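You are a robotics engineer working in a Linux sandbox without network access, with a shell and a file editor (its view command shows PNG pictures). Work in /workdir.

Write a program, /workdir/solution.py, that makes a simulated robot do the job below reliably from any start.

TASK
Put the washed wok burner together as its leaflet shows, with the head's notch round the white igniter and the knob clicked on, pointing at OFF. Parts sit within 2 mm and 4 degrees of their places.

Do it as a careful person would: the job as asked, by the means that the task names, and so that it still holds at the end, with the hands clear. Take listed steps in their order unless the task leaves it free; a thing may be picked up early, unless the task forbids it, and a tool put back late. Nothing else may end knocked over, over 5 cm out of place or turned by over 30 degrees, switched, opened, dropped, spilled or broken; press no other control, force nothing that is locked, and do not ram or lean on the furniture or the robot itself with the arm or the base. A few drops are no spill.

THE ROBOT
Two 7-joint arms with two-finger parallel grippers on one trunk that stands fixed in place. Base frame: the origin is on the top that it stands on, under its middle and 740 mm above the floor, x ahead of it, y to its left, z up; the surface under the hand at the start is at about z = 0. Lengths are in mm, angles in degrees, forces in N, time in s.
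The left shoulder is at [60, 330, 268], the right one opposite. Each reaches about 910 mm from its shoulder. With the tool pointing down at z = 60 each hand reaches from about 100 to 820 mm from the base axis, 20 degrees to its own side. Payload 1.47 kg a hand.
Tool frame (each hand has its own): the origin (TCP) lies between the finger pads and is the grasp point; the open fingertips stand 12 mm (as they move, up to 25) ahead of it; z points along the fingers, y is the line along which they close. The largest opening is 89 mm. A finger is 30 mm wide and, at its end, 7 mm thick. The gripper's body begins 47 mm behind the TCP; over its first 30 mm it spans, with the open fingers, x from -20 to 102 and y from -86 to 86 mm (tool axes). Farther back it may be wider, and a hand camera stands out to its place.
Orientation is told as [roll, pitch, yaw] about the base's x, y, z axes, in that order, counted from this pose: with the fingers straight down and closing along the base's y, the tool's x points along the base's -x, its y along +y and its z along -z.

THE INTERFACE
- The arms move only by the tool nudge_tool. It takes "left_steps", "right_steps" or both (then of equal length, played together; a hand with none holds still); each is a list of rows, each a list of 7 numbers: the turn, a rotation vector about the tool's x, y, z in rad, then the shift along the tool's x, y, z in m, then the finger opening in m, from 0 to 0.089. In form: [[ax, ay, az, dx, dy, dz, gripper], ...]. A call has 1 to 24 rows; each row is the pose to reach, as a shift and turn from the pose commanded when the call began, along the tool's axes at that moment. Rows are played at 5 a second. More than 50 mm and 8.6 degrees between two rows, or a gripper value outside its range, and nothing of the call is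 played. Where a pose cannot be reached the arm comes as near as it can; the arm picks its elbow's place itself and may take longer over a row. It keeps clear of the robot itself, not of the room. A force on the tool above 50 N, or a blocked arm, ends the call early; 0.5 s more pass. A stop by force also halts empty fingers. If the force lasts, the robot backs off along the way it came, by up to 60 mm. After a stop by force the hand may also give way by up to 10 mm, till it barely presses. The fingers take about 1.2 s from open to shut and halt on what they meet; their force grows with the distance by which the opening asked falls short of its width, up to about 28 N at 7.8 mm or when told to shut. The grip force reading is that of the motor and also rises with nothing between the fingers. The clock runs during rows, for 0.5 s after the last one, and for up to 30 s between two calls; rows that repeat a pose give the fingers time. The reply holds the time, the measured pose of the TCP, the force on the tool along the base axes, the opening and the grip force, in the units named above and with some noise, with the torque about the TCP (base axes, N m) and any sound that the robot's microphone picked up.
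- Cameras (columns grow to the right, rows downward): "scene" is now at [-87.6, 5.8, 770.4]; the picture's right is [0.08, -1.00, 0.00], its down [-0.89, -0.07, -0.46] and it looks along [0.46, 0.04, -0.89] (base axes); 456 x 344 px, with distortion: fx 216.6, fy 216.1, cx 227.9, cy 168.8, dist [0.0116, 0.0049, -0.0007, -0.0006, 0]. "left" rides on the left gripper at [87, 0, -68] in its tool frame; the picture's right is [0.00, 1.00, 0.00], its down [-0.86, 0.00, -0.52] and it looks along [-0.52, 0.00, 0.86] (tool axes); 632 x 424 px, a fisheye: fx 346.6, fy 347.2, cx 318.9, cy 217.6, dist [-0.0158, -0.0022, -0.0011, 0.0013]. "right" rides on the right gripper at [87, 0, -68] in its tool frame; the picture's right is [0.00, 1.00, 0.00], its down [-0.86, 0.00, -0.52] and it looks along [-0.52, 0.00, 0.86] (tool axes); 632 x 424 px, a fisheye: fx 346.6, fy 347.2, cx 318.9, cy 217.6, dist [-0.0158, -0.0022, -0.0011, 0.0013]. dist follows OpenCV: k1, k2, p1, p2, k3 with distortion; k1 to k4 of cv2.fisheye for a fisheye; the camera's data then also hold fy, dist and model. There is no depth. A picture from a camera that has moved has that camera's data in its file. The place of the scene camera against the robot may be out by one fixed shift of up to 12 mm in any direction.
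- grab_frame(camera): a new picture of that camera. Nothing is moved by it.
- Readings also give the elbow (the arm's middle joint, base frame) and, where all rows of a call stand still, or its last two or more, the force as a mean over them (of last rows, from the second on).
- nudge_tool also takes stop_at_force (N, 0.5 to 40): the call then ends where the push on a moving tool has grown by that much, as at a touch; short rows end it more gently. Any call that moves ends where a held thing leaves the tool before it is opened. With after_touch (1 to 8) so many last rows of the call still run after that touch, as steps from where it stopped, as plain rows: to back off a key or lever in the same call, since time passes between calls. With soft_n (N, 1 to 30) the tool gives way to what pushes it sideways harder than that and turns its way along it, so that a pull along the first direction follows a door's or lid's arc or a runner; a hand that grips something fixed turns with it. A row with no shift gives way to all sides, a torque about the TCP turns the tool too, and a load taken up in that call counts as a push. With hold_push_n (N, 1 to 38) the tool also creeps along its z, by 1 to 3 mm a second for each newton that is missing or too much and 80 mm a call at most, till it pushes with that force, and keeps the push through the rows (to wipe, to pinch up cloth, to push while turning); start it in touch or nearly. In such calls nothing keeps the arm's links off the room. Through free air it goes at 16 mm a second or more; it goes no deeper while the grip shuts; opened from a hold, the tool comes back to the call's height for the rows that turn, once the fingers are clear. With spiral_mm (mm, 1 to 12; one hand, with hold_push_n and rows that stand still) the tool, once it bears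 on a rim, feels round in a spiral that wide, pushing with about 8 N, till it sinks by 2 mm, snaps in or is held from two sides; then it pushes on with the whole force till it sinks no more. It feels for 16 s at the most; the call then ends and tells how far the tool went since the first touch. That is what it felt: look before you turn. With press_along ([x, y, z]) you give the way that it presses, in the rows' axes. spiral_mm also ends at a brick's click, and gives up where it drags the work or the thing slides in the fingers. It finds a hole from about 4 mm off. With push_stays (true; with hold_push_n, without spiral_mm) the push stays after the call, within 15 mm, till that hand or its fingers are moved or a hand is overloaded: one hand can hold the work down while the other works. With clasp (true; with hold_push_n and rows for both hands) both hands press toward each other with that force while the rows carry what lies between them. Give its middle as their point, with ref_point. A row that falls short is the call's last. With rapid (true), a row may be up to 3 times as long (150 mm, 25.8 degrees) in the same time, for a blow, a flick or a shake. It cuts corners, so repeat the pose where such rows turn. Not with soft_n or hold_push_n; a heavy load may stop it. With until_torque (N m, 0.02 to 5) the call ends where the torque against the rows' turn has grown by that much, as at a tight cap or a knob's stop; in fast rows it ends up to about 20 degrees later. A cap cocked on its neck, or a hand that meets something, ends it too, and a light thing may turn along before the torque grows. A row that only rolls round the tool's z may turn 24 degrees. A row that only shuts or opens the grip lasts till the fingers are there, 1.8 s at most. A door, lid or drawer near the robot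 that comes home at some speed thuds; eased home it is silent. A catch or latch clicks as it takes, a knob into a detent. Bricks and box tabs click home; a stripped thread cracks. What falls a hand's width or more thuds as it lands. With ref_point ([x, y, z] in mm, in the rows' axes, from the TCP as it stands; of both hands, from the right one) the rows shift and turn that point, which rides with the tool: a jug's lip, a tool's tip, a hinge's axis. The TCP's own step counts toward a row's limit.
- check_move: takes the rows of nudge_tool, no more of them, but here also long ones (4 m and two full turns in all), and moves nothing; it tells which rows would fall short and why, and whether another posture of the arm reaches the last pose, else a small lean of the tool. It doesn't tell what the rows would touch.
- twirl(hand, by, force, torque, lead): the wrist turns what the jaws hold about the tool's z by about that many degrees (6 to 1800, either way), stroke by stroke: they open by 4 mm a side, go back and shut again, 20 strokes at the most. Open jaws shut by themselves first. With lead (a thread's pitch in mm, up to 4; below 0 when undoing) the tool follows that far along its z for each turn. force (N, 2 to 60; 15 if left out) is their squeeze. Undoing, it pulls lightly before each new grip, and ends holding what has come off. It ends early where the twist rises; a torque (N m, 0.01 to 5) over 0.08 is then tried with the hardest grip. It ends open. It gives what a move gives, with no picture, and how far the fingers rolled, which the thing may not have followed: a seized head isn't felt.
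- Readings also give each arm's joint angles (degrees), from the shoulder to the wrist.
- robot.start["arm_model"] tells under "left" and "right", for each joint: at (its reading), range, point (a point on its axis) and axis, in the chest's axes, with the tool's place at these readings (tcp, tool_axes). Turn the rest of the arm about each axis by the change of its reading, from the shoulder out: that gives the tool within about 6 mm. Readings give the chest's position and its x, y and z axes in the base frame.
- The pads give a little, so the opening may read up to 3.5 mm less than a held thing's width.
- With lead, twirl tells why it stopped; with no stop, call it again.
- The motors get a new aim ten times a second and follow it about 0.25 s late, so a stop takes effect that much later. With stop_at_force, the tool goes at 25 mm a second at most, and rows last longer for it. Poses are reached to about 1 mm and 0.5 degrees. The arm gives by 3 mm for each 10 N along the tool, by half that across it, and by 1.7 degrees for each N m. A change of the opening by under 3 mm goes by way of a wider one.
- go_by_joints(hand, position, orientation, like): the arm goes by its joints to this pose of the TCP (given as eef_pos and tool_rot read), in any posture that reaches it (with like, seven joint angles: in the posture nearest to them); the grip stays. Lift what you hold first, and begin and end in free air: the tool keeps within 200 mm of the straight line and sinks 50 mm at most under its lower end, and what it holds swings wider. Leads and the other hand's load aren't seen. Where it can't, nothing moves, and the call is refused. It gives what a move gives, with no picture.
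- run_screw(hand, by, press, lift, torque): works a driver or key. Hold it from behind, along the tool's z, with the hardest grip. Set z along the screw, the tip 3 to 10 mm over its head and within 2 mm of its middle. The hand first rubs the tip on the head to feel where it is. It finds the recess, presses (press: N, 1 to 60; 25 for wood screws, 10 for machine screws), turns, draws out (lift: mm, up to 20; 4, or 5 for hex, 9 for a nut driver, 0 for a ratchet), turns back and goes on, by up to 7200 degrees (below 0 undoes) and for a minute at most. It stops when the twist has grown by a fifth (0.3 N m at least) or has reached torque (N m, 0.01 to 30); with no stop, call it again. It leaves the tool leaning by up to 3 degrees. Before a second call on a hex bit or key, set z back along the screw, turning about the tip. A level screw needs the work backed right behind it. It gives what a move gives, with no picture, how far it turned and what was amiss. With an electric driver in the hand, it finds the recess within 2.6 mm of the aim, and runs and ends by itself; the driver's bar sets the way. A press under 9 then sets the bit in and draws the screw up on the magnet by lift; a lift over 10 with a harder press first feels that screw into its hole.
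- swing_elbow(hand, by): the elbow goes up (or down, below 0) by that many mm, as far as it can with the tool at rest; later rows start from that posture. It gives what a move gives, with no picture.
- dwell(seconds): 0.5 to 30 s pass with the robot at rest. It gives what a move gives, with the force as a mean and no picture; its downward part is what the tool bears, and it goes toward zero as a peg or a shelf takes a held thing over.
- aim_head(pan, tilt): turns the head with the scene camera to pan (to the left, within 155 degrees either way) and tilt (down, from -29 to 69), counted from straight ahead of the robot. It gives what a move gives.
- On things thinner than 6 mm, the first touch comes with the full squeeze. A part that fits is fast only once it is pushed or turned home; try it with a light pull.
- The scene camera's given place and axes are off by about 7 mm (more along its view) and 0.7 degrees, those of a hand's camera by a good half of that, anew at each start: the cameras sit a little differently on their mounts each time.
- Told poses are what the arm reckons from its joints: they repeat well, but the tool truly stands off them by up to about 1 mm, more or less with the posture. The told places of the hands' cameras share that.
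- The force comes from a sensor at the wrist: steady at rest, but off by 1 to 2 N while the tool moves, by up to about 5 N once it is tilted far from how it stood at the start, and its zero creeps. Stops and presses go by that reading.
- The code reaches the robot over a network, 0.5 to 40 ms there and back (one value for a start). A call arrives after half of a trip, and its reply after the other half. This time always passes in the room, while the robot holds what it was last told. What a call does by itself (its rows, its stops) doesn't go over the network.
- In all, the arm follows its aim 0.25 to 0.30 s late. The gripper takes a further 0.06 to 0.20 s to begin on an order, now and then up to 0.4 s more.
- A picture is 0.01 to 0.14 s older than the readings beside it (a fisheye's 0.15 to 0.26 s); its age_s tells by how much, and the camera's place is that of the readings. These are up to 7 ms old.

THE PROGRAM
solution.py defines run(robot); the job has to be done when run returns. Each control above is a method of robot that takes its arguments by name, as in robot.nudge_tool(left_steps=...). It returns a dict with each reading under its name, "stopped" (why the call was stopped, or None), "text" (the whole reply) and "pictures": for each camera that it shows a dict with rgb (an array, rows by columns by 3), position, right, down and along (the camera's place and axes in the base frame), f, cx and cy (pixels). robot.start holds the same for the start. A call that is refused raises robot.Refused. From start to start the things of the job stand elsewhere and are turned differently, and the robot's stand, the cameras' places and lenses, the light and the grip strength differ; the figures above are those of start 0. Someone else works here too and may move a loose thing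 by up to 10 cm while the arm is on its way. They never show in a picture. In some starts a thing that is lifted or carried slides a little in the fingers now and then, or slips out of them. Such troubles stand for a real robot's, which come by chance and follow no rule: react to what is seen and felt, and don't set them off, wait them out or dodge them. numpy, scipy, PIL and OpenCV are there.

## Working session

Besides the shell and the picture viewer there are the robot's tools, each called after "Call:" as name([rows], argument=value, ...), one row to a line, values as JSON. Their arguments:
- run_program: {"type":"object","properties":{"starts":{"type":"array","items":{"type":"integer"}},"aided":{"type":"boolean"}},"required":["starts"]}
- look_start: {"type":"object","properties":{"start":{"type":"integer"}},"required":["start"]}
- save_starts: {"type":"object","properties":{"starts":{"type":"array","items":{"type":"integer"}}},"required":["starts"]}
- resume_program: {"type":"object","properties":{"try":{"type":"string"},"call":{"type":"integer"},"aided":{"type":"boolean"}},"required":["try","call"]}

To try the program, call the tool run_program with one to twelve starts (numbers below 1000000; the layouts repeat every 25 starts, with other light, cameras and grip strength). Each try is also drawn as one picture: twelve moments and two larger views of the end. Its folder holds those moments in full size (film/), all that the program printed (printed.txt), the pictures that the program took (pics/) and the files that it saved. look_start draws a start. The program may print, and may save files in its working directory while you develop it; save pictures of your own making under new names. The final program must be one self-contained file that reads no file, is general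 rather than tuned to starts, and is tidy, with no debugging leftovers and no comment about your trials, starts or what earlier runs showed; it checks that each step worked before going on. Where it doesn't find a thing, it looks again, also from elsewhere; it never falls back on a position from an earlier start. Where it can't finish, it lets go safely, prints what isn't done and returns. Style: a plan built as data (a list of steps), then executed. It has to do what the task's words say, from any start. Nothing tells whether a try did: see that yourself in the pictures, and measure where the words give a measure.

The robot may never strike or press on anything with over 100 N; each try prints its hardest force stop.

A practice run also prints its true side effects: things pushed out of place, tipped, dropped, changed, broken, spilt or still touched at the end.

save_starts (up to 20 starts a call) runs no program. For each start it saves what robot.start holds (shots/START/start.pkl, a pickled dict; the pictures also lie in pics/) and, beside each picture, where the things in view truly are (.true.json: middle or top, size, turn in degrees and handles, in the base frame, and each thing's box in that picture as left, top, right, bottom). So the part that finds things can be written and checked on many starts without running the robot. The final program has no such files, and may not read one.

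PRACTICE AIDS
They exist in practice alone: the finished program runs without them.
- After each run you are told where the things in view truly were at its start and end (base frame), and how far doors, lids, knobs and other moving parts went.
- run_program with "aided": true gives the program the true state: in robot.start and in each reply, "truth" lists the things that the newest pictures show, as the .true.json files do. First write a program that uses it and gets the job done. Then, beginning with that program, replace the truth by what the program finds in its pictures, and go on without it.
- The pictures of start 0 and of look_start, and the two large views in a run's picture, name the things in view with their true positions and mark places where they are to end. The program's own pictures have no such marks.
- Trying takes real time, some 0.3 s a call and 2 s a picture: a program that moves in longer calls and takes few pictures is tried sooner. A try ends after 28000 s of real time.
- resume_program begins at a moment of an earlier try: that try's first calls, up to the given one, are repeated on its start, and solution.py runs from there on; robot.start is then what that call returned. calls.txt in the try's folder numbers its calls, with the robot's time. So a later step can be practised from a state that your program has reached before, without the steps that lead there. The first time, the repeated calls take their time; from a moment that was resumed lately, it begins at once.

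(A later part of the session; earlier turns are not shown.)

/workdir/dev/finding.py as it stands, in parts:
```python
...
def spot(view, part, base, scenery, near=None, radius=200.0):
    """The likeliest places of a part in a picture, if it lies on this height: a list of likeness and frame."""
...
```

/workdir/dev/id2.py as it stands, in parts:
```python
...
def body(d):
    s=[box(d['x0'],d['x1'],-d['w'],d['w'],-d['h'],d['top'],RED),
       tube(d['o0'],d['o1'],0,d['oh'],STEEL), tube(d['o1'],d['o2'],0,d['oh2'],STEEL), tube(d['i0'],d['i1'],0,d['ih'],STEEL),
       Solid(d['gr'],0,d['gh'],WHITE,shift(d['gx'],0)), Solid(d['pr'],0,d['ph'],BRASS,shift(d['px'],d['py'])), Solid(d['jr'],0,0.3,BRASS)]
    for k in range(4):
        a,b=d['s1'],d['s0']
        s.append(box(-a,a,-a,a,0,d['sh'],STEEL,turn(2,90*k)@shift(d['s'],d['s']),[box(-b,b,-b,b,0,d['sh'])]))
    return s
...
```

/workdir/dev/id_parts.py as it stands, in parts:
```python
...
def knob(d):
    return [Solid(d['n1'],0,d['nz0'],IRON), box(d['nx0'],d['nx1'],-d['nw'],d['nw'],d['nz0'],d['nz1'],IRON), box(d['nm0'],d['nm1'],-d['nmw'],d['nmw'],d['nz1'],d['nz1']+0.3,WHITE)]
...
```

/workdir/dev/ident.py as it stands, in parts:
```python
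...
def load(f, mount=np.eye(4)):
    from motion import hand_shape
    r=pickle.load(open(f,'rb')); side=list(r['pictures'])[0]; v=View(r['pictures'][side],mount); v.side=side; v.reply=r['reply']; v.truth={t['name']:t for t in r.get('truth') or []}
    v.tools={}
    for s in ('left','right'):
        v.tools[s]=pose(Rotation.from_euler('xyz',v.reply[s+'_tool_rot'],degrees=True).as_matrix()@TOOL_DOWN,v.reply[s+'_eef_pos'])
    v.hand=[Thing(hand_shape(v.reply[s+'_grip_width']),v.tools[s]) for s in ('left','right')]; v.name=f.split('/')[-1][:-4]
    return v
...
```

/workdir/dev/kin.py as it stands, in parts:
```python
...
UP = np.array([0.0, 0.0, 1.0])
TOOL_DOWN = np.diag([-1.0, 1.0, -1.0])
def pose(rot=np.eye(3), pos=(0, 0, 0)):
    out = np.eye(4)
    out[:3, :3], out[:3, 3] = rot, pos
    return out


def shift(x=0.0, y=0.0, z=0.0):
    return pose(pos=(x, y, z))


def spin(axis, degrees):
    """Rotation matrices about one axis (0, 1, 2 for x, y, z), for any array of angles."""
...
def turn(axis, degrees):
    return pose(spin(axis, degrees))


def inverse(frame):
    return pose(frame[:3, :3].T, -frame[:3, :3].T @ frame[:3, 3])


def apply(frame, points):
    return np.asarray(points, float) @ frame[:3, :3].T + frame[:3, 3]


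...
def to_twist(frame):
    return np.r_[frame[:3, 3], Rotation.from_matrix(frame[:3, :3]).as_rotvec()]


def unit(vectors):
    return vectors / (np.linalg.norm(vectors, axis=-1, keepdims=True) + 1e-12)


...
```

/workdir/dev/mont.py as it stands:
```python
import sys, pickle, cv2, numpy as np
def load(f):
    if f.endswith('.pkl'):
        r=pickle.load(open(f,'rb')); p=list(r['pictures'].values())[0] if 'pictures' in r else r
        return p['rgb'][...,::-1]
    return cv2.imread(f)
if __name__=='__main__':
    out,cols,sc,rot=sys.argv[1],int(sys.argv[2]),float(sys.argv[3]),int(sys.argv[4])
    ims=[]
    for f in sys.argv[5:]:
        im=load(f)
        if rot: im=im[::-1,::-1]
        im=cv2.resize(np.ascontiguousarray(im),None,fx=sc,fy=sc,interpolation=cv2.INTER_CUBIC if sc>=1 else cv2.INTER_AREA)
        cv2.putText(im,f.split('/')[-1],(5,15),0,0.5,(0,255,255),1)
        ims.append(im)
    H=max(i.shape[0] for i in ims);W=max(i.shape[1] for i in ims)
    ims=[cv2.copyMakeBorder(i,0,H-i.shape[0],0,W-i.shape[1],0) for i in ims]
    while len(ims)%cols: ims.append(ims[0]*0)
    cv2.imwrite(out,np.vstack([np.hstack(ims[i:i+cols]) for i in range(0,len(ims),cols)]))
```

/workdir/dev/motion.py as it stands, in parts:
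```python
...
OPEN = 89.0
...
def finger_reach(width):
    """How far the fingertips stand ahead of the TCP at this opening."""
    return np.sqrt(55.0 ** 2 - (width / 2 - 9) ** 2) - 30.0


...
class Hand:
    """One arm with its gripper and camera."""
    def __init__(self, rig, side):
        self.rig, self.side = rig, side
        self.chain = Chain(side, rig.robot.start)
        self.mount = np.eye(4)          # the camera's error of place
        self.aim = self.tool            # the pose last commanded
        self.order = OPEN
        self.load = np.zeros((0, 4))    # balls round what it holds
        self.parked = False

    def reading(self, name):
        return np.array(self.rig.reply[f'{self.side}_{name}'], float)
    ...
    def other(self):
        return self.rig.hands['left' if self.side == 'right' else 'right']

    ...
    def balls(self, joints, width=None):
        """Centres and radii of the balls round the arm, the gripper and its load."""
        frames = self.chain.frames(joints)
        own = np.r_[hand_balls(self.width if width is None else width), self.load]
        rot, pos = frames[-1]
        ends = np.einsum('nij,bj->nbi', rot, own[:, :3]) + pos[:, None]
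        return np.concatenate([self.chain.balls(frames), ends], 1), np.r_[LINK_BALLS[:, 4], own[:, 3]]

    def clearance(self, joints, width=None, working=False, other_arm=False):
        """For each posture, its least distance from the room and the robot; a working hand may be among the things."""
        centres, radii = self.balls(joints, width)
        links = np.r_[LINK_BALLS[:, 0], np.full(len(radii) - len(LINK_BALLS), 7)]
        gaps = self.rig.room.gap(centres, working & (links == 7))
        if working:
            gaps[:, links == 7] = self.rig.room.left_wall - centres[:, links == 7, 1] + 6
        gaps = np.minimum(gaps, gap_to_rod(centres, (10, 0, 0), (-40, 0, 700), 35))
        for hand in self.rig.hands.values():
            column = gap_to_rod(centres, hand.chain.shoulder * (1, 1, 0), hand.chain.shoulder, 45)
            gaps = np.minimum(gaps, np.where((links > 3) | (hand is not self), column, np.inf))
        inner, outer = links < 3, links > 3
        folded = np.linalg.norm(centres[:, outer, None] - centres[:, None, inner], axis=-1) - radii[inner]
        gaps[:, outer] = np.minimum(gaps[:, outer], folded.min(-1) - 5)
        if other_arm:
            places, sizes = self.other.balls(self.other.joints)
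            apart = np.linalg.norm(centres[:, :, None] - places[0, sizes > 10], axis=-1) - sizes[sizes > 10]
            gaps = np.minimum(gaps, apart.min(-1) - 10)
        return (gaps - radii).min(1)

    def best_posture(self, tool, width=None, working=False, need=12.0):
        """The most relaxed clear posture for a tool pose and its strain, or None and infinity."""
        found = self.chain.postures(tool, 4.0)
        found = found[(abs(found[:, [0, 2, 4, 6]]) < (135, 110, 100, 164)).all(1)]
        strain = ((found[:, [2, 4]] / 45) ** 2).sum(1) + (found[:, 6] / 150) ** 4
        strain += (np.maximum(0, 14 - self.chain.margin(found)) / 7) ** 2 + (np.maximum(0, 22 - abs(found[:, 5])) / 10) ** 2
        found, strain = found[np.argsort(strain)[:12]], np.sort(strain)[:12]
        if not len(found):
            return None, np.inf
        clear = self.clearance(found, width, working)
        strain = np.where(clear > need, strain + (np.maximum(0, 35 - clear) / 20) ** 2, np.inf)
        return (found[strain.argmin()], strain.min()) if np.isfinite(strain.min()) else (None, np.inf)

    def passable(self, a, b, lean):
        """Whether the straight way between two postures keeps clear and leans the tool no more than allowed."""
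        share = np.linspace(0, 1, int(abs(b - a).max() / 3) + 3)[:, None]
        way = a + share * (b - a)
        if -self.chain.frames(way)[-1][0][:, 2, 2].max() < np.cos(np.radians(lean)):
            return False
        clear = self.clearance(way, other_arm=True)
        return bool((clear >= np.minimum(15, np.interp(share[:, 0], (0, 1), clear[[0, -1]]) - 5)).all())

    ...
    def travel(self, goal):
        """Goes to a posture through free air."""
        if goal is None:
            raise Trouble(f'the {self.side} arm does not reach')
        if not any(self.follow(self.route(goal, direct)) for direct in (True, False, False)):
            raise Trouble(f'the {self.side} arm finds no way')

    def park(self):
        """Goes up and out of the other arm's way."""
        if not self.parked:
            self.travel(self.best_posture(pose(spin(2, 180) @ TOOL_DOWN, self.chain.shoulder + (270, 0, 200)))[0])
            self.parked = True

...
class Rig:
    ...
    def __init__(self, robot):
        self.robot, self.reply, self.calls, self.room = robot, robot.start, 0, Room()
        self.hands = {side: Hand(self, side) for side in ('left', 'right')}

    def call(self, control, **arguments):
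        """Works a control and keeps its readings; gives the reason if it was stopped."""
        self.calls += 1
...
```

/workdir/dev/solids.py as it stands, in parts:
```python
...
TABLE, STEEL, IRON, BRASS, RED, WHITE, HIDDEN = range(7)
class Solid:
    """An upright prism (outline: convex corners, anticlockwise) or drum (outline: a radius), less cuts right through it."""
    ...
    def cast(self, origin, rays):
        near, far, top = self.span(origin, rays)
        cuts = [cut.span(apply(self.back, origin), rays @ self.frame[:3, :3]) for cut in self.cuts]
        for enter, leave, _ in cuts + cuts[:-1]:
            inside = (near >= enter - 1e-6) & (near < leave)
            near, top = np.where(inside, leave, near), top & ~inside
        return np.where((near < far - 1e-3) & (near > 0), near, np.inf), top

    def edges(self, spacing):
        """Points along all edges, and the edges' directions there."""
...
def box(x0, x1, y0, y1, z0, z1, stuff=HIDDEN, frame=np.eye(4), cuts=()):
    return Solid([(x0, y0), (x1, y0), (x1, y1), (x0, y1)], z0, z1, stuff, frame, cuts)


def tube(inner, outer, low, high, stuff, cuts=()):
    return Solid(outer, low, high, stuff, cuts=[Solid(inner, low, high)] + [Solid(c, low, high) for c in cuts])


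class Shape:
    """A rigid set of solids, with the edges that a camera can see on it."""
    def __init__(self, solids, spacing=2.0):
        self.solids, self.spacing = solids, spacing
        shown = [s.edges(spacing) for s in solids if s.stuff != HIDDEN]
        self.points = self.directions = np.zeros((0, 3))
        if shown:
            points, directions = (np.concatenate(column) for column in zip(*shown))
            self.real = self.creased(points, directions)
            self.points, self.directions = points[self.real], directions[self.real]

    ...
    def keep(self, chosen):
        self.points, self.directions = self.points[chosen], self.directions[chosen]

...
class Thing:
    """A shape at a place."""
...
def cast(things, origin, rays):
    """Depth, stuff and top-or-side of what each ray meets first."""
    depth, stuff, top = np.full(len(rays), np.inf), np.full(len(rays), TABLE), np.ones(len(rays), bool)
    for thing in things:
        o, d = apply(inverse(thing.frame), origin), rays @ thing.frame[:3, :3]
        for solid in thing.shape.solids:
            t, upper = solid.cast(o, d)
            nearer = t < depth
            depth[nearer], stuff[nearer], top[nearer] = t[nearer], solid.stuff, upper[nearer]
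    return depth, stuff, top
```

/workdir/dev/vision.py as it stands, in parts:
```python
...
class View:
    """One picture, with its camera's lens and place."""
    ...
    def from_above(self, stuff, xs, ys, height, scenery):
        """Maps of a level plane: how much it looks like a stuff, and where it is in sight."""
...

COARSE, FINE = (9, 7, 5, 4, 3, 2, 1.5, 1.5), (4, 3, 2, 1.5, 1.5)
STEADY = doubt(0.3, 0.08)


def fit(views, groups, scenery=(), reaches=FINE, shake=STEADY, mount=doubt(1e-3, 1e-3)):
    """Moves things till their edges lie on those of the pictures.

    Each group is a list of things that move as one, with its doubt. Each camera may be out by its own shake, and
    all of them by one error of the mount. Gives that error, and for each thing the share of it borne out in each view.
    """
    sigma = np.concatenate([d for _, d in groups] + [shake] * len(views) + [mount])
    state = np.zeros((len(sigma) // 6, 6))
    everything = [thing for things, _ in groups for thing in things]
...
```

```bash
cd /workdir; python3 dev/mont.py /tmp/m.png 3 1.3 0 shots/2/pics/000_scene.png shots/3/pics/000_scene.png shots/10/pics/000_scene.png shots/12/pics/000_scene.png shots/14/pics/000_scene.png shots/9/pics/000_scene.png; cat runs/009_start6/printed.txt | cut -c1-260 | sed -n 1,200p | grep -v "^body\|^survey\|settle" | head -90
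```

```text
===== drip pan 38
 truth {'name': 'drip pan', 'centre': [362.0, -201.0, 17.0], 'size': [150.0, 150.0, 15.0], 'yaw': 101.0, 'tilt': 0, 'foot_top_z': [9.0, 24.0]} q [ 32.9 -11.7   2.9 155.5   1.   36.1   9. ] grip [  70.3   18.8   28.5  142.8 -109.6    0. ]
 width 17.6 F [ 0.   0.1 -0.2 -0.   0.   0. ]
 down None [-0.39, -0.83, -0.52, 0.18, 0.09, -0.4] [0.3 0.4 0.6]
 gripped 4.3 25.9 [-0.1, -0.2, 0.4, 0.0, -0.03, -0.01] [-0.39, -0.83, -0.72, 0.18, 0.09, -0.4]
 up None 4.3 [0.0, -0.4, -0.7, 0.11, 0.02, 0.0]
 truth {'name': 'drip pan', 'centre': [361.0, -201.0, 67.0], 'size': [150.0, 150.0, 15.0], 'yaw': 100.0, 'tilt': 0, 'foot_top_z': [59.0, 75.0]} [ 330.  -135.5   88.2]
 truth {'name': 'drip pan', 'centre': [362.0, 44.0, 80.0], 'size': [150.0, 150.0, 15.0], 'yaw': 121.0, 'tilt': 1, 'foot_top_z': [71.0, 89.0]} seat [362.4  44.6  55. ]
 place stopped in row 13 (right hand): the force on the tool changed by as much as was asked; the commanded pose now lies on the row's line, as far along as the tool got [0.45, 1.11, -0.02, 0.06, 0.21, -0.2] [0.3, -0.4, 0.6, -0.02, 0.02, 0.01]
 truth {'name': 'drip pan', 'centre': [362.0, 45.0, 63.0], 'size': [150.0, 150.0, 15.0], 'yaw': 121.0, 'tilt': 0, 'foot_top_z': [55.0, 70.0]}
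 truth {'name': 'drip pan', 'centre': [362.0, 45.0, 63.0], 'size': [150.0, 150.0, 15.0], 'yaw': 121.0, 'tilt': 0, 'foot_top_z': [55.0, 70.0]}
pan8_seat 0 0 legs 1 t 1.6 [-2.6 -0.   2.6 -0.  -0.2  0.1  0.2] [ 0.1 -0.1  0.2  0.   0.  -0. ]
pan8_seat 1 0 legs 2 t 3.0 [ 4.2  0.1 -4.2  0.   0.  -0.  -0.1] [-0.5  0.3 -0.2  0.  -0.2  0. ]
===== burner head 73
 truth {'name': 'burner head', 'centre': [202.0, -149.0, 26.0], 'size': [101.0, 101.0, 34.0], 'yaw': 91.0, 'tilt': 0, 'foot_top_z': [9.0, 43.0]} q [ 52.  -41.3  -0.2 172.8  -0.2  48.6  21. ] grip [  0.    0.   48.5 173.9  46.6   0. ]
 width 36.5 F [-0.4  0.   0.   0.  -0.1  0. ]
 down None [0.4, -0.2, 0.71, -0.15, -0.33, 0.4] [-0.2 -0.1  0.4]
 gripped 19.7 28.4 [0.2, 0.2, 0.2, 0.0, 0.0, 0.0] [0.4, -0.2, 0.81, -0.07, -0.27, 0.4]
 up None 19.7 [0.1, 0.1, -1.7, -0.03, 0.01, 0.0]
 truth {'name': 'burner head', 'centre': [202.0, -149.0, 75.0], 'size': [101.0, 101.0, 34.0], 'yaw': 90.0, 'tilt': 0, 'foot_top_z': [57.0, 92.0]} [ 201.4 -149.3  106.7]
 truth {'name': 'burner head', 'centre': [361.0, 44.0, 98.0], 'size': [101.0, 101.0, 34.0], 'yaw': -90.0, 'tilt': 1, 'foot_top_z': [80.0, 117.0]} seat [362.4  44.6  55. ]
 place stopped in row 16 (right hand): the force on the tool changed by as much as was asked; the commanded pose now lies on the row's line, as far along as the tool got [0.11, 0.16, 3.71, -0.05, 0.08, -0.2] [0.4, 0.3, 0.7, -0.01, 0.03, 0.0]
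 truth {'name': 'burner head', 'centre': [361.0, 44.0, 72.0], 'size': [101.0, 101.0, 34.0], 'yaw': -90.0, 'tilt': 1, 'foot_top_z': [54.0, 91.0]}
 truth {'name': 'burner head', 'centre': [361.0, 45.0, 72.0], 'size': [101.0, 101.0, 34.0], 'yaw': -90.0, 'tilt': 0, 'foot_top_z': [55.0, 89.0]}
head11_seat 0 0 legs 2 t 5.8 [-10.3   0.1  10.4  -0.1  -1.2   0.2   0.9] [ 0.7 -0.2 -0.6  0.   0.  -0. ]
head11_seat 1 0 legs 2 t 2.9 [ 3.6  0.2 -3.7 -0.1 -0.1  0.2 -0.2] [ 0.2 -0.2 -0.1 -0.2 -0.2 -0. ]
===== large brass flame ring 110
 truth {'name': 'large brass flame ring', 'centre': [198.0, 513.0, 16.0], 'size': [94.0, 94.0, 13.0], 'yaw': 109.0, 'tilt': 0, 'foot_top_z': [9.0, 22.0]} q [-43.8 -31.8  -0.7 170.6  -0.6  41.1  35. ] grip [-20.7 -35.9  31.7 173.9 -46.6   0. ]
 width 23.2 F [-0.1 -0.3 -0.3  0.1  0.   0. ]
 down None [0.46, 0.42, -0.19, -0.16, -0.28, -0.2] [-0.2 -0.1 -0.5]
 gripped 11.1 28.0 [0.0, 0.3, -0.7, -0.06, 0.01, -0.03] [0.46, 0.42, -0.19, -0.16, -0.28, -0.2]
 up None 11.1 [0.4, 0.2, -2.2, -0.05, -0.02, -0.01]
 truth {'name': 'large brass flame ring', 'centre': [199.0, 513.0, 61.0], 'size': [94.0, 94.0, 13.0], 'yaw': 110.0, 'tilt': 4, 'foot_top_z': [51.0, 71.0]} [238.2 504.7  91.2]
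 truth {'name': 'large brass flame ring', 'centre': [364.0, 44.0, 96.0], 'size': [94.0, 94.0, 13.0], 'yaw': 4.0, 'tilt': 4, 'foot_top_z': [86.0, 107.0]} seat [362.4  44.6  77. ]
 place stopped in row 10 (left hand): the force on the tool changed by as much as was asked; the commanded pose now lies on the row's line, as far along as the tool got [-0.21, -0.2, 4.51, 0.04, -0.14, 0.0] [0.3, 0.7, 0.0, -0.08, 0.07, 0.0]
 truth {'name': 'large brass flame ring', 'centre': [362.0, 44.0, 86.0], 'size': [94.0, 94.0, 13.0], 'yaw': 4.0, 'tilt': 1, 'foot_top_z': [79.0, 93.0]}
 truth {'name': 'large brass flame ring', 'centre': [362.0, 43.0, 84.0], 'size': [94.0, 94.0, 13.0], 'yaw': 4.0, 'tilt': 0, 'foot_top_z': [77.0, 90.0]}
ring22_seat 0 0 legs 1 t 1.5 [-0.7  0.1  0.7 -0.2  0.1  0.1 -0.1] [ 0.3  0.1 -0.2  0.1 -0.1  0. ]
ring22_seat 1 0 legs 1 t 1.7 [ 0.3 -0.2 -0.3  0.2 -0.2 -0.3  0.3] [ 0.4  0.4 -0.3 -0.3  0.  -0.3]
===== black ring cover 145
 truth {'name': 'black ring cover', 'centre': [227.0, 375.0, 14.0], 'size': [103.0, 103.0, 10.0], 'yaw': 80.0, 'tilt': 0, 'foot_top_z': [9.0, 19.0]} q [-17.9 -43.   -1.6 177.3  -1.5  45.8 -73. ] grip [  30.5  -30.5   29.    68.9 -166.3   -0. ]
 width 28.4 F [-0.2 -0.1 -0.8  0.  -0.   0. ]
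 down None [0.11, -0.18, 0.61, -0.3, -0.09, 0.3] [ 0.1 -0.4 -0.5]
 gripped 15.9 27.5 [0.1, -0.1, 0.4, 0.02, 0.01, 0.01] [0.11, -0.18, 0.61, -0.3, -0.09, 0.3]
 up None 15.9 [0.2, 0.0, -1.2, 0.03, -0.01, 0.0]
 truth {'name': 'black ring cover', 'centre': [227.0, 374.0, 63.0], 'size': [103.0, 103.0, 10.0], 'yaw': 81.0, 'tilt': 0, 'foot_top_z': [58.0, 68.0]} [262.4 399.3  87.8]
 truth {'name': 'black ring cover', 'centre': [362.0, 45.0, 100.0], 'size': [103.0, 103.0, 10.0], 'yaw': 92.0, 'tilt': 3, 'foot_top_z': [91.0, 110.0]} seat [362.4  44.6  84.5]
 place stopped in row 10 (left hand): the force on the tool changed by as much as was asked; the commanded pose now lies on the row's line, as far along as the tool got [0.55, -0.44, 2.81, -0.22, 0.2, 0.0] [-0.4, -0.2, 1.2, -0.01, 0.05, 0.02]
 truth {'name': 'black ring cover', 'centre': [362.0, 44.0, 89.0], 'size': [103.0, 103.0, 10.0], 'yaw': 92.0, 'tilt': 0, 'foot_top_z': [84.0, 94.0]}
 truth {'name': 'black ring cover', 'centre': [360.0, 42.0, 89.0], 'size': [103.0, 103.0, 10.0], 'yaw': 92.0, 'tilt': 0, 'foot_top_z': [84.0, 94.0]}
cover16_seat 0 0 legs 1 t 1.8 [-0.4  0.1  0.3 -0.1  0.3 -0.2 -0.2] [ 0.4  0.7  0.4 -0.2 -0.1 -0.1]
cover16_seat 1 0 legs 1 t 1.6 [-2.5  0.4  2.5 -0.2  1.5  0.5 -0.7] [-0.9  0.1  0.3  0.  -0.1 -0.3]
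===== small brass flame crown 179
 truth {'name': 'small brass flame crown', 'centre': [148.0, 170.0, 8.0], 'size': [34.0, 34.0, 16.0], 'yaw': 27.0, 'tilt': 0, 'foot_top_z': [0.0, 16.0]} q [ 80.1  18.9  -0.1 119.    0.   42.1 -67. ] grip [  0.    0.   29.4  90.  155.9   0. ]
 width 48.1 F [-0.2 -0.5  0.1  0.1 -0.   0. ]
 down None [0.5, -0.9, 0.28, 0.0, -0.36, -0.4] [-0.2 -0.3  0.5]
 gripped 34.0 27.9 [0.1, 0.3, 0.5, -0.03, 0.02, 0.0] [0.5, -0.9, 0.18, 0.0, -0.36, -0.4]
 up None 34.0 [-0.1, 0.4, -0.5, -0.06, -0.01, -0.01]
 truth {'name': 'small brass flame crown', 'centre': [147.0, 171.0, 58.0], 'size': [34.0, 34.0, 16.0], 'yaw': 28.0, 'tilt': 1, 'foot_top_z': [49.0, 66.0]} [148.2 170.6  79.5]
crown23_under 0 0 legs 2 t 3.2 [ 2.  -0.1 -2.1 -0.  -0.   0.3  0.1] [ 0.1 -0.2  0.1  0.1 -0.1 -0.2]
 truth {'name': 'small brass flame crown', 'centre': [364.0, 45.0, 109.0], 'size': [34.0, 34.0, 16.0], 'yaw': -118.0, 'tilt': 0, 'foot_top_z': [101.0, 117.0]} seat [362.4  44.6  77. ]
 place stopped in row 8 (right hand): the force on the tool changed by as much as was asked; the commanded pose now lies on the row's line, as far along as the tool got [-0.59, -0.24, 11.78, -0.2, -0.11, 0.2] [-0.4, -0.6, 0.7, 0.03, 0.05, 0.0]
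 truth {'name': 'small brass flame crown', 'centre': [363.0, 44.0, 97.0], 'size': [34.0, 34.0, 16.0], 'yaw': -117.0, 'tilt': 0, 'foot_top_z': [88.0, 105.0]}
 truth {'name': 'small brass flame crown', 'centre': [361.0, 43.0, 85.0], 'size': [34.0, 34.0, 16.0], 'yaw': -117.0, 'tilt': 0, 'foot_top_z': [77.0, 93.0]}
crown23_seat 0 0 legs 1 t 1.0 [-1.8 -0.   1.8 -0.1 -0.1  0.1  0. ] [ 0.1 -0.1 -0.5  0.   0.  -0.1]
crown23_seat 1 0 legs 2 t 2.6 [-3.1  0.   3.   0.1  0.7  0.2 -0.4] [ 0.3 -0.  -0.5  0.1 -0.2  0.3]
===== small black burner cap 220
 truth {'name': 'small black burner cap', 'centre': [386.0, 225.0, 14.0], 'size': [43.0, 43.0, 10.0], 'yaw': -173.0, 'tilt': 0, 'foot_top_z': [9.0, 20.0]} q [ 23.2  -9.2  -5.5 153.8  -1.5  35.4 -49. ] grip [  0.    0.   25.6 109.6 142.8   0. ]
 width 56.7 F [-0.4 -0.5 -0.6  0.1 -0.1  0. ]
 down None [-0.5, 0.1, -0.16, 0.04, -0.09, 0.1] [-0.1 -0.5 -0.1]
 gripped 42.9 27.4 [0.2, 0.1, 0.7, -0.02, 0.03, 0.01] [-0.2, 0.1, -0.06, -0.06, 0.41, -0.3]
 up None 42.9 [0.0, 0.1, -0.5, -0.02, 0.0, -0.01]
 truth {'name': 'small black burner cap', 'centre': [386.0, 224.0, 64.0], 'size': [43.0, 43.0, 10.0], 'yaw': -173.0, 'tilt': 1, 'foot_top_z': [59.0, 70.0]} [385.5 224.6  84.5]
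cap22_under 0 no free way for the right arm
 truth {'name': 'small black burner cap', 'centre': [364.0, 44.0, 110.0], 'size': [43.0, 43.0, 10.0], 'yaw': -118.0, 'tilt': 1, 'foot_top_z': [104.0, 115.0]} seat [362.4  44.6  87.5]
 place stopped in row 9 (left hand): the force on the tool changed by as much as was asked; the commanded pose now lies on the row's line, as far along as the tool got [0.31, -0.94, 4.64, 0.05, -0.22, -0.2] [-0.1, -0.1, 0.2, 0.01, -0.03, 0.0]
 truth {'name': 'small black burner cap', 'centre': [364.0, 43.0, 98.0], 'size': [43.0, 43.0, 10.0], 'yaw': -118.0, 'tilt': 3, 'foot_top_z': [91.0, 104.0]}
 truth {'name': 'small black burner cap', 'centre': [363.0, 44.0, 95.0], 'size': [43.0, 43.0, 10.0], 'yaw': -117.0, 'tilt': 9, 'foot_top_z': [84.0, 105.0]}
cap22_seat 0 0 legs 1 t 1.0 [ 0.5  0.  -0.7 -0.1 -0.1 -0.  -0.2] [ 1.  -0.4 -0.1 -0.1 -0.   0.1]
cap22_seat 1 0 legs 1 t 1.6 [-2.2  0.3  2.  -0.2  1.   0.7 -0.5] [ 0.   0.  -0.1  0.1 -0.  -0.3]
===== square iron grate 255
 truth {'name': 'square iron grate', 'centre': [489.0, 436.0, 32.0], 'size': [168.0, 168.0, 55.0], 'yaw': 46.0, 'tilt': 3, 'foot_top_z': [0.0, 64.0]} q [-10.5  12.4  -7.2 121.1   2.1  46.6  27. ] grip [ 58.    0.   62.8 180.   -0.    0. ]
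 width 24.0 F [-0.3 -0.6 -0.5  0.1 -0.1  0. ]
 down None [0.21, 0.48, -0.27, -0.07, 0.21, 0.1] [-0.1 -0.7 -0.5]
 gripped 8.1 27.6 [0.0, 0.4, 0.5, 0.03, -0.04, -0.12] [0.21, 0.48, -0.37, -0.07, 0.21, -0.0]
 up None 8.1 [-0.2, 0.4, -4.3, 0.13, -0.21, 0.01]
 truth {'name': 'square iron grate', 'centre': [489.0, 436.0, 79.0], 'size': [168.0, 168.0, 55.0], 'yaw': 46.0, 'tilt': 0, 'foot_top_z': [51.0, 107.0]} [529.1 477.5 117.5]
 truth {'name': 'square iron grate', 'centre': [362.0, 45.0, 97.0], 'size': [168.0, 168.0, 55.0], 'yaw': 2.0, 'tilt': 0, 'foot_top_z': [70.0, 125.0]} seat [362.4  44.6  55. ]
 place stopped in row 10 (left hand): the force on the tool changed by as much as was asked; the commanded pose now lies on the row's line, as far along as the tool got [0.55, -0.57, 3.73, -0.11, 0.2, 0.1] [0.0, -0.3, 1.1, 0.06, 0.16, 0.02]
 truth {'name': 'square iron grate', 'centre': [363.0, 44.0, 83.0], 'size': [168.0, 168.0, 55.0], 'yaw': 2.0, 'tilt': 0, 'foot_top_z': [55.0, 110.0]}
```

View /tmp/m.png

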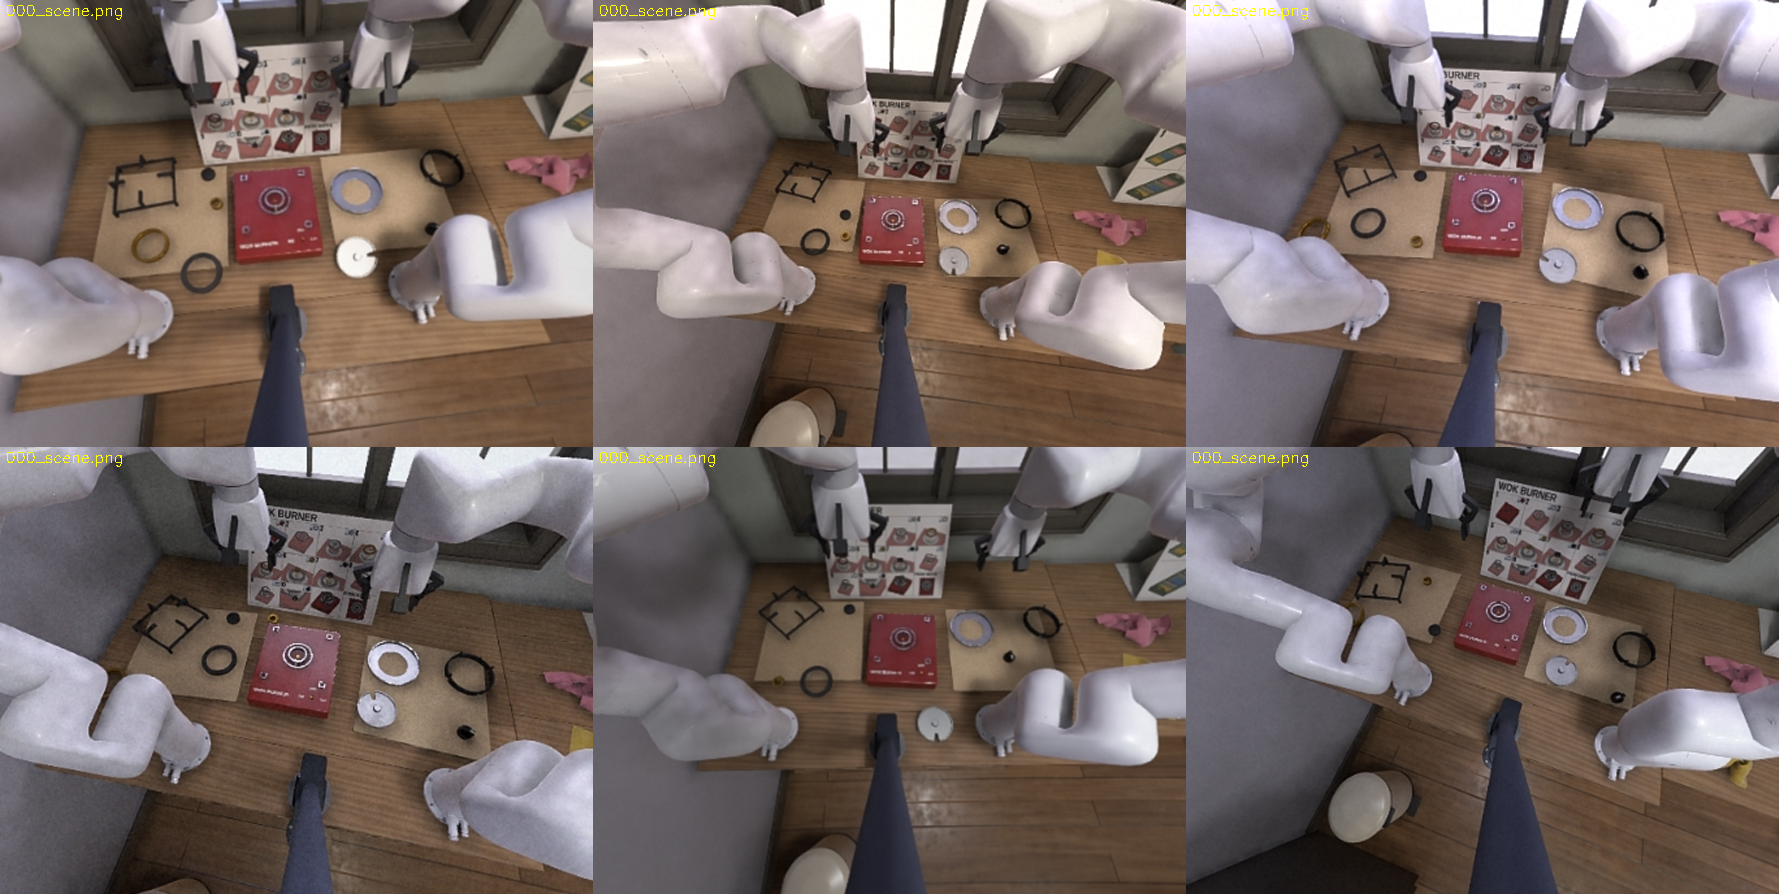

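```bash
cd /workdir; python3 - <<'E'
import re
def sub(f,a,b,n=1):
    s=open(f).read(); assert a in s,(f,a); open(f,'w').write(s.replace(a,b) if n==0 else s.replace(a,b,n))
# ---- culling in cast
sub('dev/solids.py','''        self.solids, self.spacing = solids, spacing
''','''        self.solids, self.spacing = solids, spacing
        self.size = max(np.linalg.norm(solid.edges(20.0)[0], axis=1).max() for solid in solids) + 12
''')
sub('dev/solids.py','''        for solid in thing.shape.solids:
            t, upper = solid.cast(o, d)
            nearer = t < depth
            depth[nearer], stuff[nearer], top[nearer] = t[nearer], solid.stuff, upper[nearer]
''','''        close = np.flatnonzero(o @ o - np.minimum(d @ o, 0) ** 2 < thing.shape.size ** 2)
        for solid in thing.shape.solids if len(close) else ():
            t, upper = solid.cast(o, d[close])
            nearer = t < depth[close]
            depth[close[nearer]], stuff[close[nearer]], top[close[nearer]] = t[nearer], solid.stuff, upper[nearer]
''')
sub('dev/vision.py','''COARSE, FINE = (9, 7, 5, 4, 3, 2, 1.5, 1.5), (4, 3, 2, 1.5, 1.5)
STEADY = doubt(0.3, 0.08)


def fit(views, groups, scenery=(), reaches=FINE, shake=STEADY, mount=doubt(1e-3, 1e-3)):
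    """Moves things till their edges lie on those of the pictures.

    Each group is a list of things that move as one, with its doubt. Each camera may be out by its own shake, and
    all of them by one error of the mount. Gives that error, and for each thing the share of it borne out in each view.
    """
    sigma = np.concatenate([d for _, d in groups] + [shake] * len(views) + [mount])
''','''WIDE, COARSE, FINE = (18, 14, 11, 9, 7, 5, 4, 3, 2, 1.5, 1.5), (9, 7, 5, 4, 3, 2, 1.5, 1.5), (4, 3, 2, 1.5, 1.5)
SURE, SHAKE = doubt(1e-3, 1e-3), doubt(0.4, 0.1)


def fit(views, groups, scenery=(), reaches=FINE, mount=SURE):
    """Moves things till their edges lie on those of the pictures.

    Each group is a list of things that move as one, with its doubt. Several views may each be out by a slight shake,
    and all by one error of the mount. Gives that error, and for each thing the share of it borne out in each view.
    """
    sigma = np.concatenate([d for _, d in groups] + [SHAKE if len(views) > 1 else SURE] * len(views) + [mount])
''')
# ---- motion: the other arm at rest is part of the planning
sub('dev/motion.py','''    def clearance(self, joints, width=None, working=False, other_arm=False):
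        """For each posture, its least distance from the room and the robot; a working hand may be among the things."""
''','''    def clearance(self, joints, width, working, others):
        """For each posture, its least distance from the room, itself and the other arm in the posture given.

        A working hand may be down among the things.
        """
''')
sub('dev/motion.py','''        if other_arm:
            places, sizes = self.other.balls(self.other.joints)
''','''        if others is not None:
            places, sizes = self.other.balls(others, OPEN)
''')
sub('dev/motion.py','clear = self.clearance(found, width, working)','clear = self.clearance(found, width, working, self.other.rest)')
sub('dev/motion.py','clear = self.clearance(way, other_arm=True)','clear = self.clearance(way, self.width, False, self.other.joints)')
sub('dev/motion.py','''        self.parked = False

    def reading''','''        self.rest, self.parked = None, False

    def reading''')
sub('dev/motion.py','''            self.travel(self.best_posture(pose(spin(2, 180) @ TOOL_DOWN, self.chain.shoulder + (270, 0, 200)))[0])
''','''            self.travel(self.rest)
''')
sub('dev/motion.py','''        self.hands = {side: Hand(self, side) for side in ('left', 'right')}
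''','''        self.hands = {side: Hand(self, side) for side in ('left', 'right')}
        for hand in self.hands.values():
            hand.rest = hand.best_posture(pose(spin(2, 180) @ TOOL_DOWN, hand.chain.shoulder + (270, 0, 200)))[0]
''')
E
cat > dev/parts.py <<'E'
from motion import *
# ---------------------------------------------------------------- the burner and its parts

CELL = 2.0
QUARTERS = [turn(2, angle) for angle in (0, 90, 180, 270)]
PLATE_HEIGHT, BOARD_HEIGHT = 55.0, 9.0
SPINDLE = shift(-123, -60)
NOTCH = [(25, -4.2), (52, -9.2), (52, 9.2), (25, 4.2)]
SLOTS = [[(-66, -5), (66, -5), (66, 5), (-66, 5)], [(-5, -66), (5, -66), (5, 66), (-5, 66)]]


class Part:
    """How a piece of the burner looks. A loose part's frame lies under its middle."""

    def __init__(self, name, stuff, solids, level, period=0, yaws=(0,), turn_step=None, tilts=(), spacing=2.0):
        self.name, self.stuff, self.shape = name, stuff, Shape(solids, spacing)
        self.level = level      # the height of its widest section
        self.period = period    # the turn after which it looks the same; 0 for a round part
        self.tilts = tilts      # how it may lean when it lies across a board's edge
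        reaches, heights = np.linalg.norm(self.shape.points[:, :2], axis=1), self.shape.points[:, 2]
        self.radius, self.height, self.foot = reaches.max(), heights.max(), reaches[heights < heights.min() + 1].max()
        steps = np.arange(-self.radius // CELL - 7, self.radius // CELL + 8) * CELL
        steps = steps - steps.mean()
        section = np.stack(np.broadcast_arrays(steps[:, None], steps, level), -1)
        self.stencils = {}      # for each yaw, where the section lies and where its surroundings do
        for yaw in yaws:
            gap = self.shape.gap(apply(turn(2, -yaw), section))
            self.stencils[yaw] = [np.float32(zone / zone.sum()) for zone in (gap < 0.8, (gap > 5) & (gap < 13))]
        self.turn_step, self.marks = turn_step, None
        if turn_step:           # the edges that show how a nearly round part is turned
            self.marks = Shape(solids, 1.0)
            circling = np.cross(UP, unit(self.marks.points * (1, 1, 0)))
            self.marks.keep(abs((circling * self.marks.directions).sum(1)) < 0.9)

    def doubt(self, mm, tilt, yaw):
        return doubt(mm, (tilt, tilt, yaw if self.period else 0.01))


# The body's frame lies on its top plate in the burner's middle, with x toward the back, as OFF is seen from the knob.
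BODY = Part('burner body', RED,
            [box(-153.5, 102.5, -108.5, 108.5, -50, -2.2, RED), tube(37.8, 40.2, 0, 6, STEEL), tube(40.2, 41.5, 0, 3, STEEL),
             tube(22, 25.7, 0, 11.8, STEEL), Solid(2.8, 0, 30.8, WHITE, shift(-33)), Solid(2.9, 0, 13, BRASS, SPINDLE),
             Solid(3.8, 0, 0.5, BRASS)]
            + [box(-8.3, 8.3, -8.3, 8.3, 0, 5.7, STEEL, q @ shift(80, 80), [box(-5.7, 5.7, -5.7, 5.7, 0, 5.7)]) for q in QUARTERS],
            -12, 360, range(-60, 61, 3))
PAN = Part('drip pan', STEEL, [tube(43.2, 74.6, 0, 1.8, STEEL), tube(72.3, 74.6, 1.8, 14.3, STEEL)], 1.7, tilts=(4,))
HEAD = Part('burner head', STEEL,
            [Solid(20.5, 0, 14.1, STEEL), Solid(50.8, 14.1, 21.6, STEEL, cuts=[Solid(NOTCH, 14.1, 21.6)]),
             tube(48.5, 50.8, 21.6, 27.5, STEEL, [NOTCH]), Solid(9.6, 21.6, 32.7, STEEL)],
            21, 360, turn_step=3, tilts=(17,))
RING = Part('brass flame ring', BRASS, [tube(38.7, 46.85, 0, 12.4, BRASS)], 7, tilts=(9,))
COVER = Part('black ring cover', IRON, [tube(38.1, 51.3, 6, 9.4, IRON), tube(48.5, 51.3, 0, 6, IRON)], 7, tilts=(7,))
CROWN = Part('brass flame crown', BRASS, [tube(10.95, 16.8, 0, 15.6, BRASS)], 9, tilts=(20, 29), spacing=1.2)
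CAP = Part('black burner cap', IRON, [Solid(21.5, 5, 9.3, IRON), tube(18.5, 21.5, 0, 5, IRON)], 7, tilts=(16,), spacing=1.2)
GRATE = Part('square grate', IRON,
             [s for q in QUARTERS for s in (
                 box(76.3, 83.7, 76.3, 83.7, 0, 19.3, IRON, q), box(76.3, 83.7, -83.7, 83.7, 19.3, 25.7, IRON, q),
                 box(76.3, 83.7, -3.7, 3.7, 25.7, 44.8, IRON, q), box(44.2, 83.7, -3.7, 3.7, 44.8, 54.3, IRON, q))],
             22, 90, range(0, 90, 4), tilts=(3,), spacing=3.0)
WOK_RING = Part('wok ring', IRON,
                [tube(60, 64.9, 0, 7, IRON, SLOTS), tube(60, 64.9, 7, 17.2, IRON)]
                + [Solid([(58, 17.2), (64.9, 17.2), (64.9, 29.5), (62.5, 29.5)], -2.9, 2.9, IRON, q @ turn(0, 90)) for q in QUARTERS],
                10, 90, turn_step=1.5, tilts=(7,))
KNOB = Part('gas knob', IRON,
            [Solid(17.8, 0, 13, IRON), box(-15.5, 15.2, -5.4, 5.4, 13, 27.5, IRON), box(2, 15.2, -1.65, 1.65, 27.5, 27.9, WHITE)],
            10, 360, turn_step=5, tilts=(18,), spacing=1.2)


class Hold:
    """A way to take a part: the tool's frame on it, the opening that it leaves, and the room to come in with."""

    def __init__(self, frame, width, slack, cost):
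        self.frame, self.width, self.slack, self.cost = frame, width, slack, cost


def holds(radius, height, width, slack, angles=range(0, 360, 15), leans=(0,), places=(np.eye(4),), cost=0.0):
    """Holds with the fingertips this high and this far out, closing along the radius, at some angles round a part."""
    return [Hold(place @ turn(2, angle) @ shift(0, radius, height) @ turn(2, flip) @ turn(1, lean) @ pose(TOOL_DOWN)
                 @ shift(z=-finger_reach(width) - 15 * np.tan(np.radians(abs(lean)))), width, slack, cost + abs(lean) / 3)
            for place in places for angle in angles for flip in ((0, 180) if radius else (0,)) for lean in leans]


class Fitting:
    """How one part goes on: its seat in the body's frame, what guides it and over how many mm, and how to hold it."""

    def __init__(self, part, seat, host, depth, ways, clicks=False):
        self.part, self.seat, self.host, self.depth, self.holds, self.clicks = part, seat, host, depth, ways, clicks


SLIGHT, STEEP = (0, -12, 12), (0, -12, 12, -24, 24)
FITTINGS = [
    Fitting(PAN, np.eye(4), BODY, 6, holds(72.8, 4, 4.3, 14)),
    Fitting(HEAD, turn(2, 180), BODY, 17, holds(0, 23.5, 20, 16, leans=SLIGHT)),
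    Fitting(RING, shift(z=22), HEAD, 6, holds(41.5, 4.5, 11.1, 14, leans=SLIGHT)),
    Fitting(COVER, shift(z=29), RING, 6, holds(43.2, 4.3, 15.8, 14, leans=SLIGHT)),
    Fitting(CROWN, shift(z=22), HEAD, 11, holds(0, 5, 34, 16, leans=STEEP)),
    Fitting(CAP, shift(z=33), CROWN, 5, holds(0, 2, 42.9, 16, leans=SLIGHT)),
    Fitting(GRATE, np.eye(4), BODY, 6, holds(0, 42.5, 8.1, 16, (0, 180), places=[q @ shift(57) for q in QUARTERS])),
    Fitting(WOK_RING, shift(z=48), GRATE, 7, holds(61.5, 2.5, 6.6, 14, (28, 45, 62), places=QUARTERS)),
    Fitting(KNOB, SPINDLE @ shift(z=1), BODY, 13,
            holds(0, 15, 11, 16, (0, 180), STEEP) + holds(0, 2.5, 35.6, 16, leans=STEEP, cost=4), clicks=True),
]
E
python3 - <<'E'
import sys,time; sys.path.insert(0,'/workdir/dev')
t=time.time()
from finding import *
print(time.time()-t, BODY.radius, [ (f.part.name,len(f.holds),round(f.part.radius,1),f.part.height) for f in FITTINGS])
import pickle,json
for s in range(20):
    st=pickle.load(open(f'/workdir/shots/{s}/start.pkl','rb'))
    T={}
    for c in ('scene','left','right'):
        for t in json.load(open(f'/workdir/shots/{s}/pics/000_{c}.true.json'))['things']: T[t['name']]=t
    v=View(st['pictures']['scene']); t=time.time()
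    c=spot(v,BODY,55,[]); b=T['wok burner body']; tr=shift(*b['centre'][:2],55)@turn(2,b['yaw']+90)@shift(18)
    xs,ys=np.arange(200,700,4.),np.arange(200,900,4.)
    looks,seen=v.from_above(TABLE,xs,ys,0,[])
    prof=(looks>0.5).mean(0); end=ys[np.flatnonzero(prof>0.1)].max()
    run=ys[np.argmax(ndimage.maximum_filter1d(prof,3)<0.1)]
    xs,ys2=np.arange(400,740,4.),tr[1,3]+np.arange(-120,120,4.)
    looks,seen=v.from_above(TABLE,xs,ys2,0,[]); p2=(looks>0.5).mean(1); k=np.flatnonzero(p2>0.5)
    print(s,[round(float(a),2) for a,_ in c],np.round(to_twist(inverse(tr)@c[0][1])[[0,1,5]]*(1,1,57),1),'%.1fs'%(time.time()-t),'edge',end,run,'nominal',b['centre'][1]+590,'leaf',xs[k].max() if len(k) else None,T['wok burner leaflet']['centre'][0]-96)
E
```

```text
3.3863487243652344 187.97473234453614 [('drip pan', 48, np.float64(74.6), np.float64(14.3)), ('burner head', 72, np.float64(50.8), np.float64(32.7)), ('brass flame ring', 144, np.float64(46.9), np.float64(12.4)), ('black ring cover', 144, np.float64(51.3), np.float64(9.4)), ('brass flame crown', 120, np.float64(16.8), np.float64(15.6)), ('black burner cap', 72, np.float64(21.5), np.float64(9.3)), ('square grate', 8, np.float64(118.4), np.float64(54.3)), ('wok ring', 24, np.float64(65.0), np.float64(29.5)), ('gas knob', 130, np.float64(17.8), np.float64(27.9))]
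0 [0.67, 0.64, 0.62] [-19.   4.   0.] 1.6s edge 640.0 648.0 nominal 630.0 leaf 540.0 546.0
1 [0.55, 0.41, 0.4] [-5. -2.  0.] 1.5s edge 676.0 684.0 nominal 684.0 leaf 548.0 546.0
2 [0.61, 0.57, 0.55] [-1. 10.  0.] 1.6s edge 604.0 612.0 nominal 586.0 leaf 572.0 496.0
3 [0.52, 0.43, 0.41] [-7.5  6.3 -1. ] 1.6s edge 660.0 668.0 nominal 623.0 leaf 628.0 545.0
4 [0.61, 0.46, 0.43] [-1.4 11.1  0. ] 1.7s edge 808.0 816.0 nominal 774.0 leaf 556.0 547.0
5 [0.62, 0.54, 0.53] [-9.3 16.2  1. ] 1.8s edge 704.0 712.0 nominal 682.0 leaf 556.0 550.0
6 [0.43, 0.37, 0.35] [-8.  -0.3  1. ] 1.9s edge 636.0 644.0 nominal 634.0 leaf 556.0 544.0
7 [0.61, 0.45, 0.42] [6.9 3.4 1. ] 1.7s edge 532.0 540.0 nominal 529.0 leaf 568.0 546.0
8 [0.57, 0.44, 0.43] [-8.5 13.3  2. ] 1.8s edge 652.0 660.0 nominal 621.0 leaf 628.0 555.0
9 [0.55, 0.4, 0.4] [-11.1  -3.1  -1. ] 1.9s edge 724.0 732.0 nominal 723.0 leaf 544.0 541.0
10 [0.56, 0.44, 0.41] [ 0.1  3.4 -2. ] 1.7s edge 644.0 652.0 nominal 634.0 leaf 572.0 549.0
11 [0.67, 0.6, 0.43] [-4.1  3.5 -1. ] 1.8s edge 688.0 696.0 nominal 671.0 leaf 544.0 541.0
12 [0.4, 0.4, 0.37] [-13.  16.   3.] 1.7s edge 696.0 704.0 nominal 680.0 leaf 552.0 547.0
13 [0.29, 0.28, 0.27] [-8.4 10.3  2. ] 1.7s edge 640.0 648.0 nominal 640.0 leaf 564.0 551.0
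14 [0.63, 0.56, 0.46] [11.5  8.1  1. ] 1.8s edge 536.0 544.0 nominal 536.0 leaf 568.0 550.0
15 [0.6, 0.43, 0.42] [-9.9  3.9 -1. ] 1.8s edge 752.0 760.0 nominal 716.0 leaf 736.0 548.0
16 [0.69, 0.57, 0.46] [-1.1  8.3  1. ] 1.7s edge 736.0 344.0 nominal 716.0 leaf 540.0 547.0
17 [0.58, 0.47, 0.44] [-17.  12.   0.] 1.7s edge 648.0 656.0 nominal 620.0 leaf 544.0 552.0
18 [0.55, 0.4, 0.39] [-18.1  27.    1. ] 1.7s edge 776.0 344.0 nominal 729.0 leaf 536.0 548.0
19 [0.38, 0.3, 0.16] [-18.   0.   3.] 1.8s edge 716.0 200.0 nominal 730.0 leaf 536.0 546.0
```

```bash
cd /workdir; sed -n 60,200p dev/ident.py | grep -n "def load" -A14; cat > /tmp/t.py <<'E'
import sys; sys.path.insert(0,'/workdir/dev')
from finding import *
from ident import load
import glob,pickle
ims=[]
for run in ('004_start1','005_start17','006_start6'):
    M=pickle.load(open(f'runs/{run}/cal.pk','rb')); body=Thing(BODY.shape,M['bodyl'])
    xs,ys=np.arange(100,780,4.),np.arange(-400,900,4.); L=S=0
    for f in sorted(glob.glob(f'runs/{run}/body_*.pkl')+glob.glob(f'runs/{run}/survey*.pkl')):
        v=load(f); v.frame=v.told@M[v.side[0]]
        l,s=v.from_above(TABLE,xs,ys,0,[body]); L=L+l; S=S+s
    im=np.dstack([L/(S+.01)*255,L/(S+.01)*255,(S==0)*120+L/(S+.01)*255]); ims.append(im[::-1,::-1])
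    band=abs(ys-body.frame[1,3])<120
    p=L[:,band].sum(1)/(S[:,band].sum(1)+1e-3); print(run,[(int(x),round(float(a),1)) for x,a in zip(xs,p) if 470<x<600])
    rows=(xs>200)&(xs<700); p=L[rows].sum(0)/(S[rows].sum(0)+1e-3); print([(int(x),round(float(a),1)) for x,a in zip(ys,p) if 590<x<740])
cv2.imwrite('/tmp/m.png',cv2.resize(np.vstack(ims),None,fx=2,fy=2))
E
python3 /tmp/t.py
```

```text
36:def load(f, mount=np.eye(4)):
37-    from motion import hand_shape
38-    r=pickle.load(open(f,'rb')); side=list(r['pictures'])[0]; v=View(r['pictures'][side],mount); v.side=side; v.reply=r['reply']; v.truth={t['name']:t for t in r.get('truth') or []}
39-    v.tools={}
40-    for s in ('left','right'):
41-        v.tools[s]=pose(Rotation.from_euler('xyz',v.reply[s+'_tool_rot'],degrees=True).as_matrix()@TOOL_DOWN,v.reply[s+'_eef_pos'])
42-    v.hand=[Thing(hand_shape(v.reply[s+'_grip_width']),v.tools[s]) for s in ('left','right')]; v.name=f.split('/')[-1][:-4]
43-    return v
44-def slide(view,thing,reach=12,step=1.0):
45-    e=Edges(view,thing,[thing]); g=np.arange(-reach,reach+.1,step); sh=np.stack(np.meshgrid(g,g,[0]),-1).reshape(-1,3)
46-    s=e.support(sh); return sh[s.argmax()],s.max()
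47-def rough_mount(views,thing):
48-    A=[];b=[]
49-    for v in views:
50-        v.frame=v.told; d,s=slide(v,thing); ray=unit(thing.frame[:3,3]-v.told[:3,3]); P=np.eye(3)-np.outer(ray,ray)Traceback (most recent call last):
  File "/tmp/t.py", line 7, in <module>
    M=pickle.load(open(f'runs/{run}/cal.pk','rb')); body=Thing(BODY.shape,M['bodyl'])
                  ~~~~^^^^^^^^^^^^^^^^^^^^^^^^^^^
FileNotFoundError: [Errno 2] No such file or directory: 'runs/004_start1/cal.pk'
```

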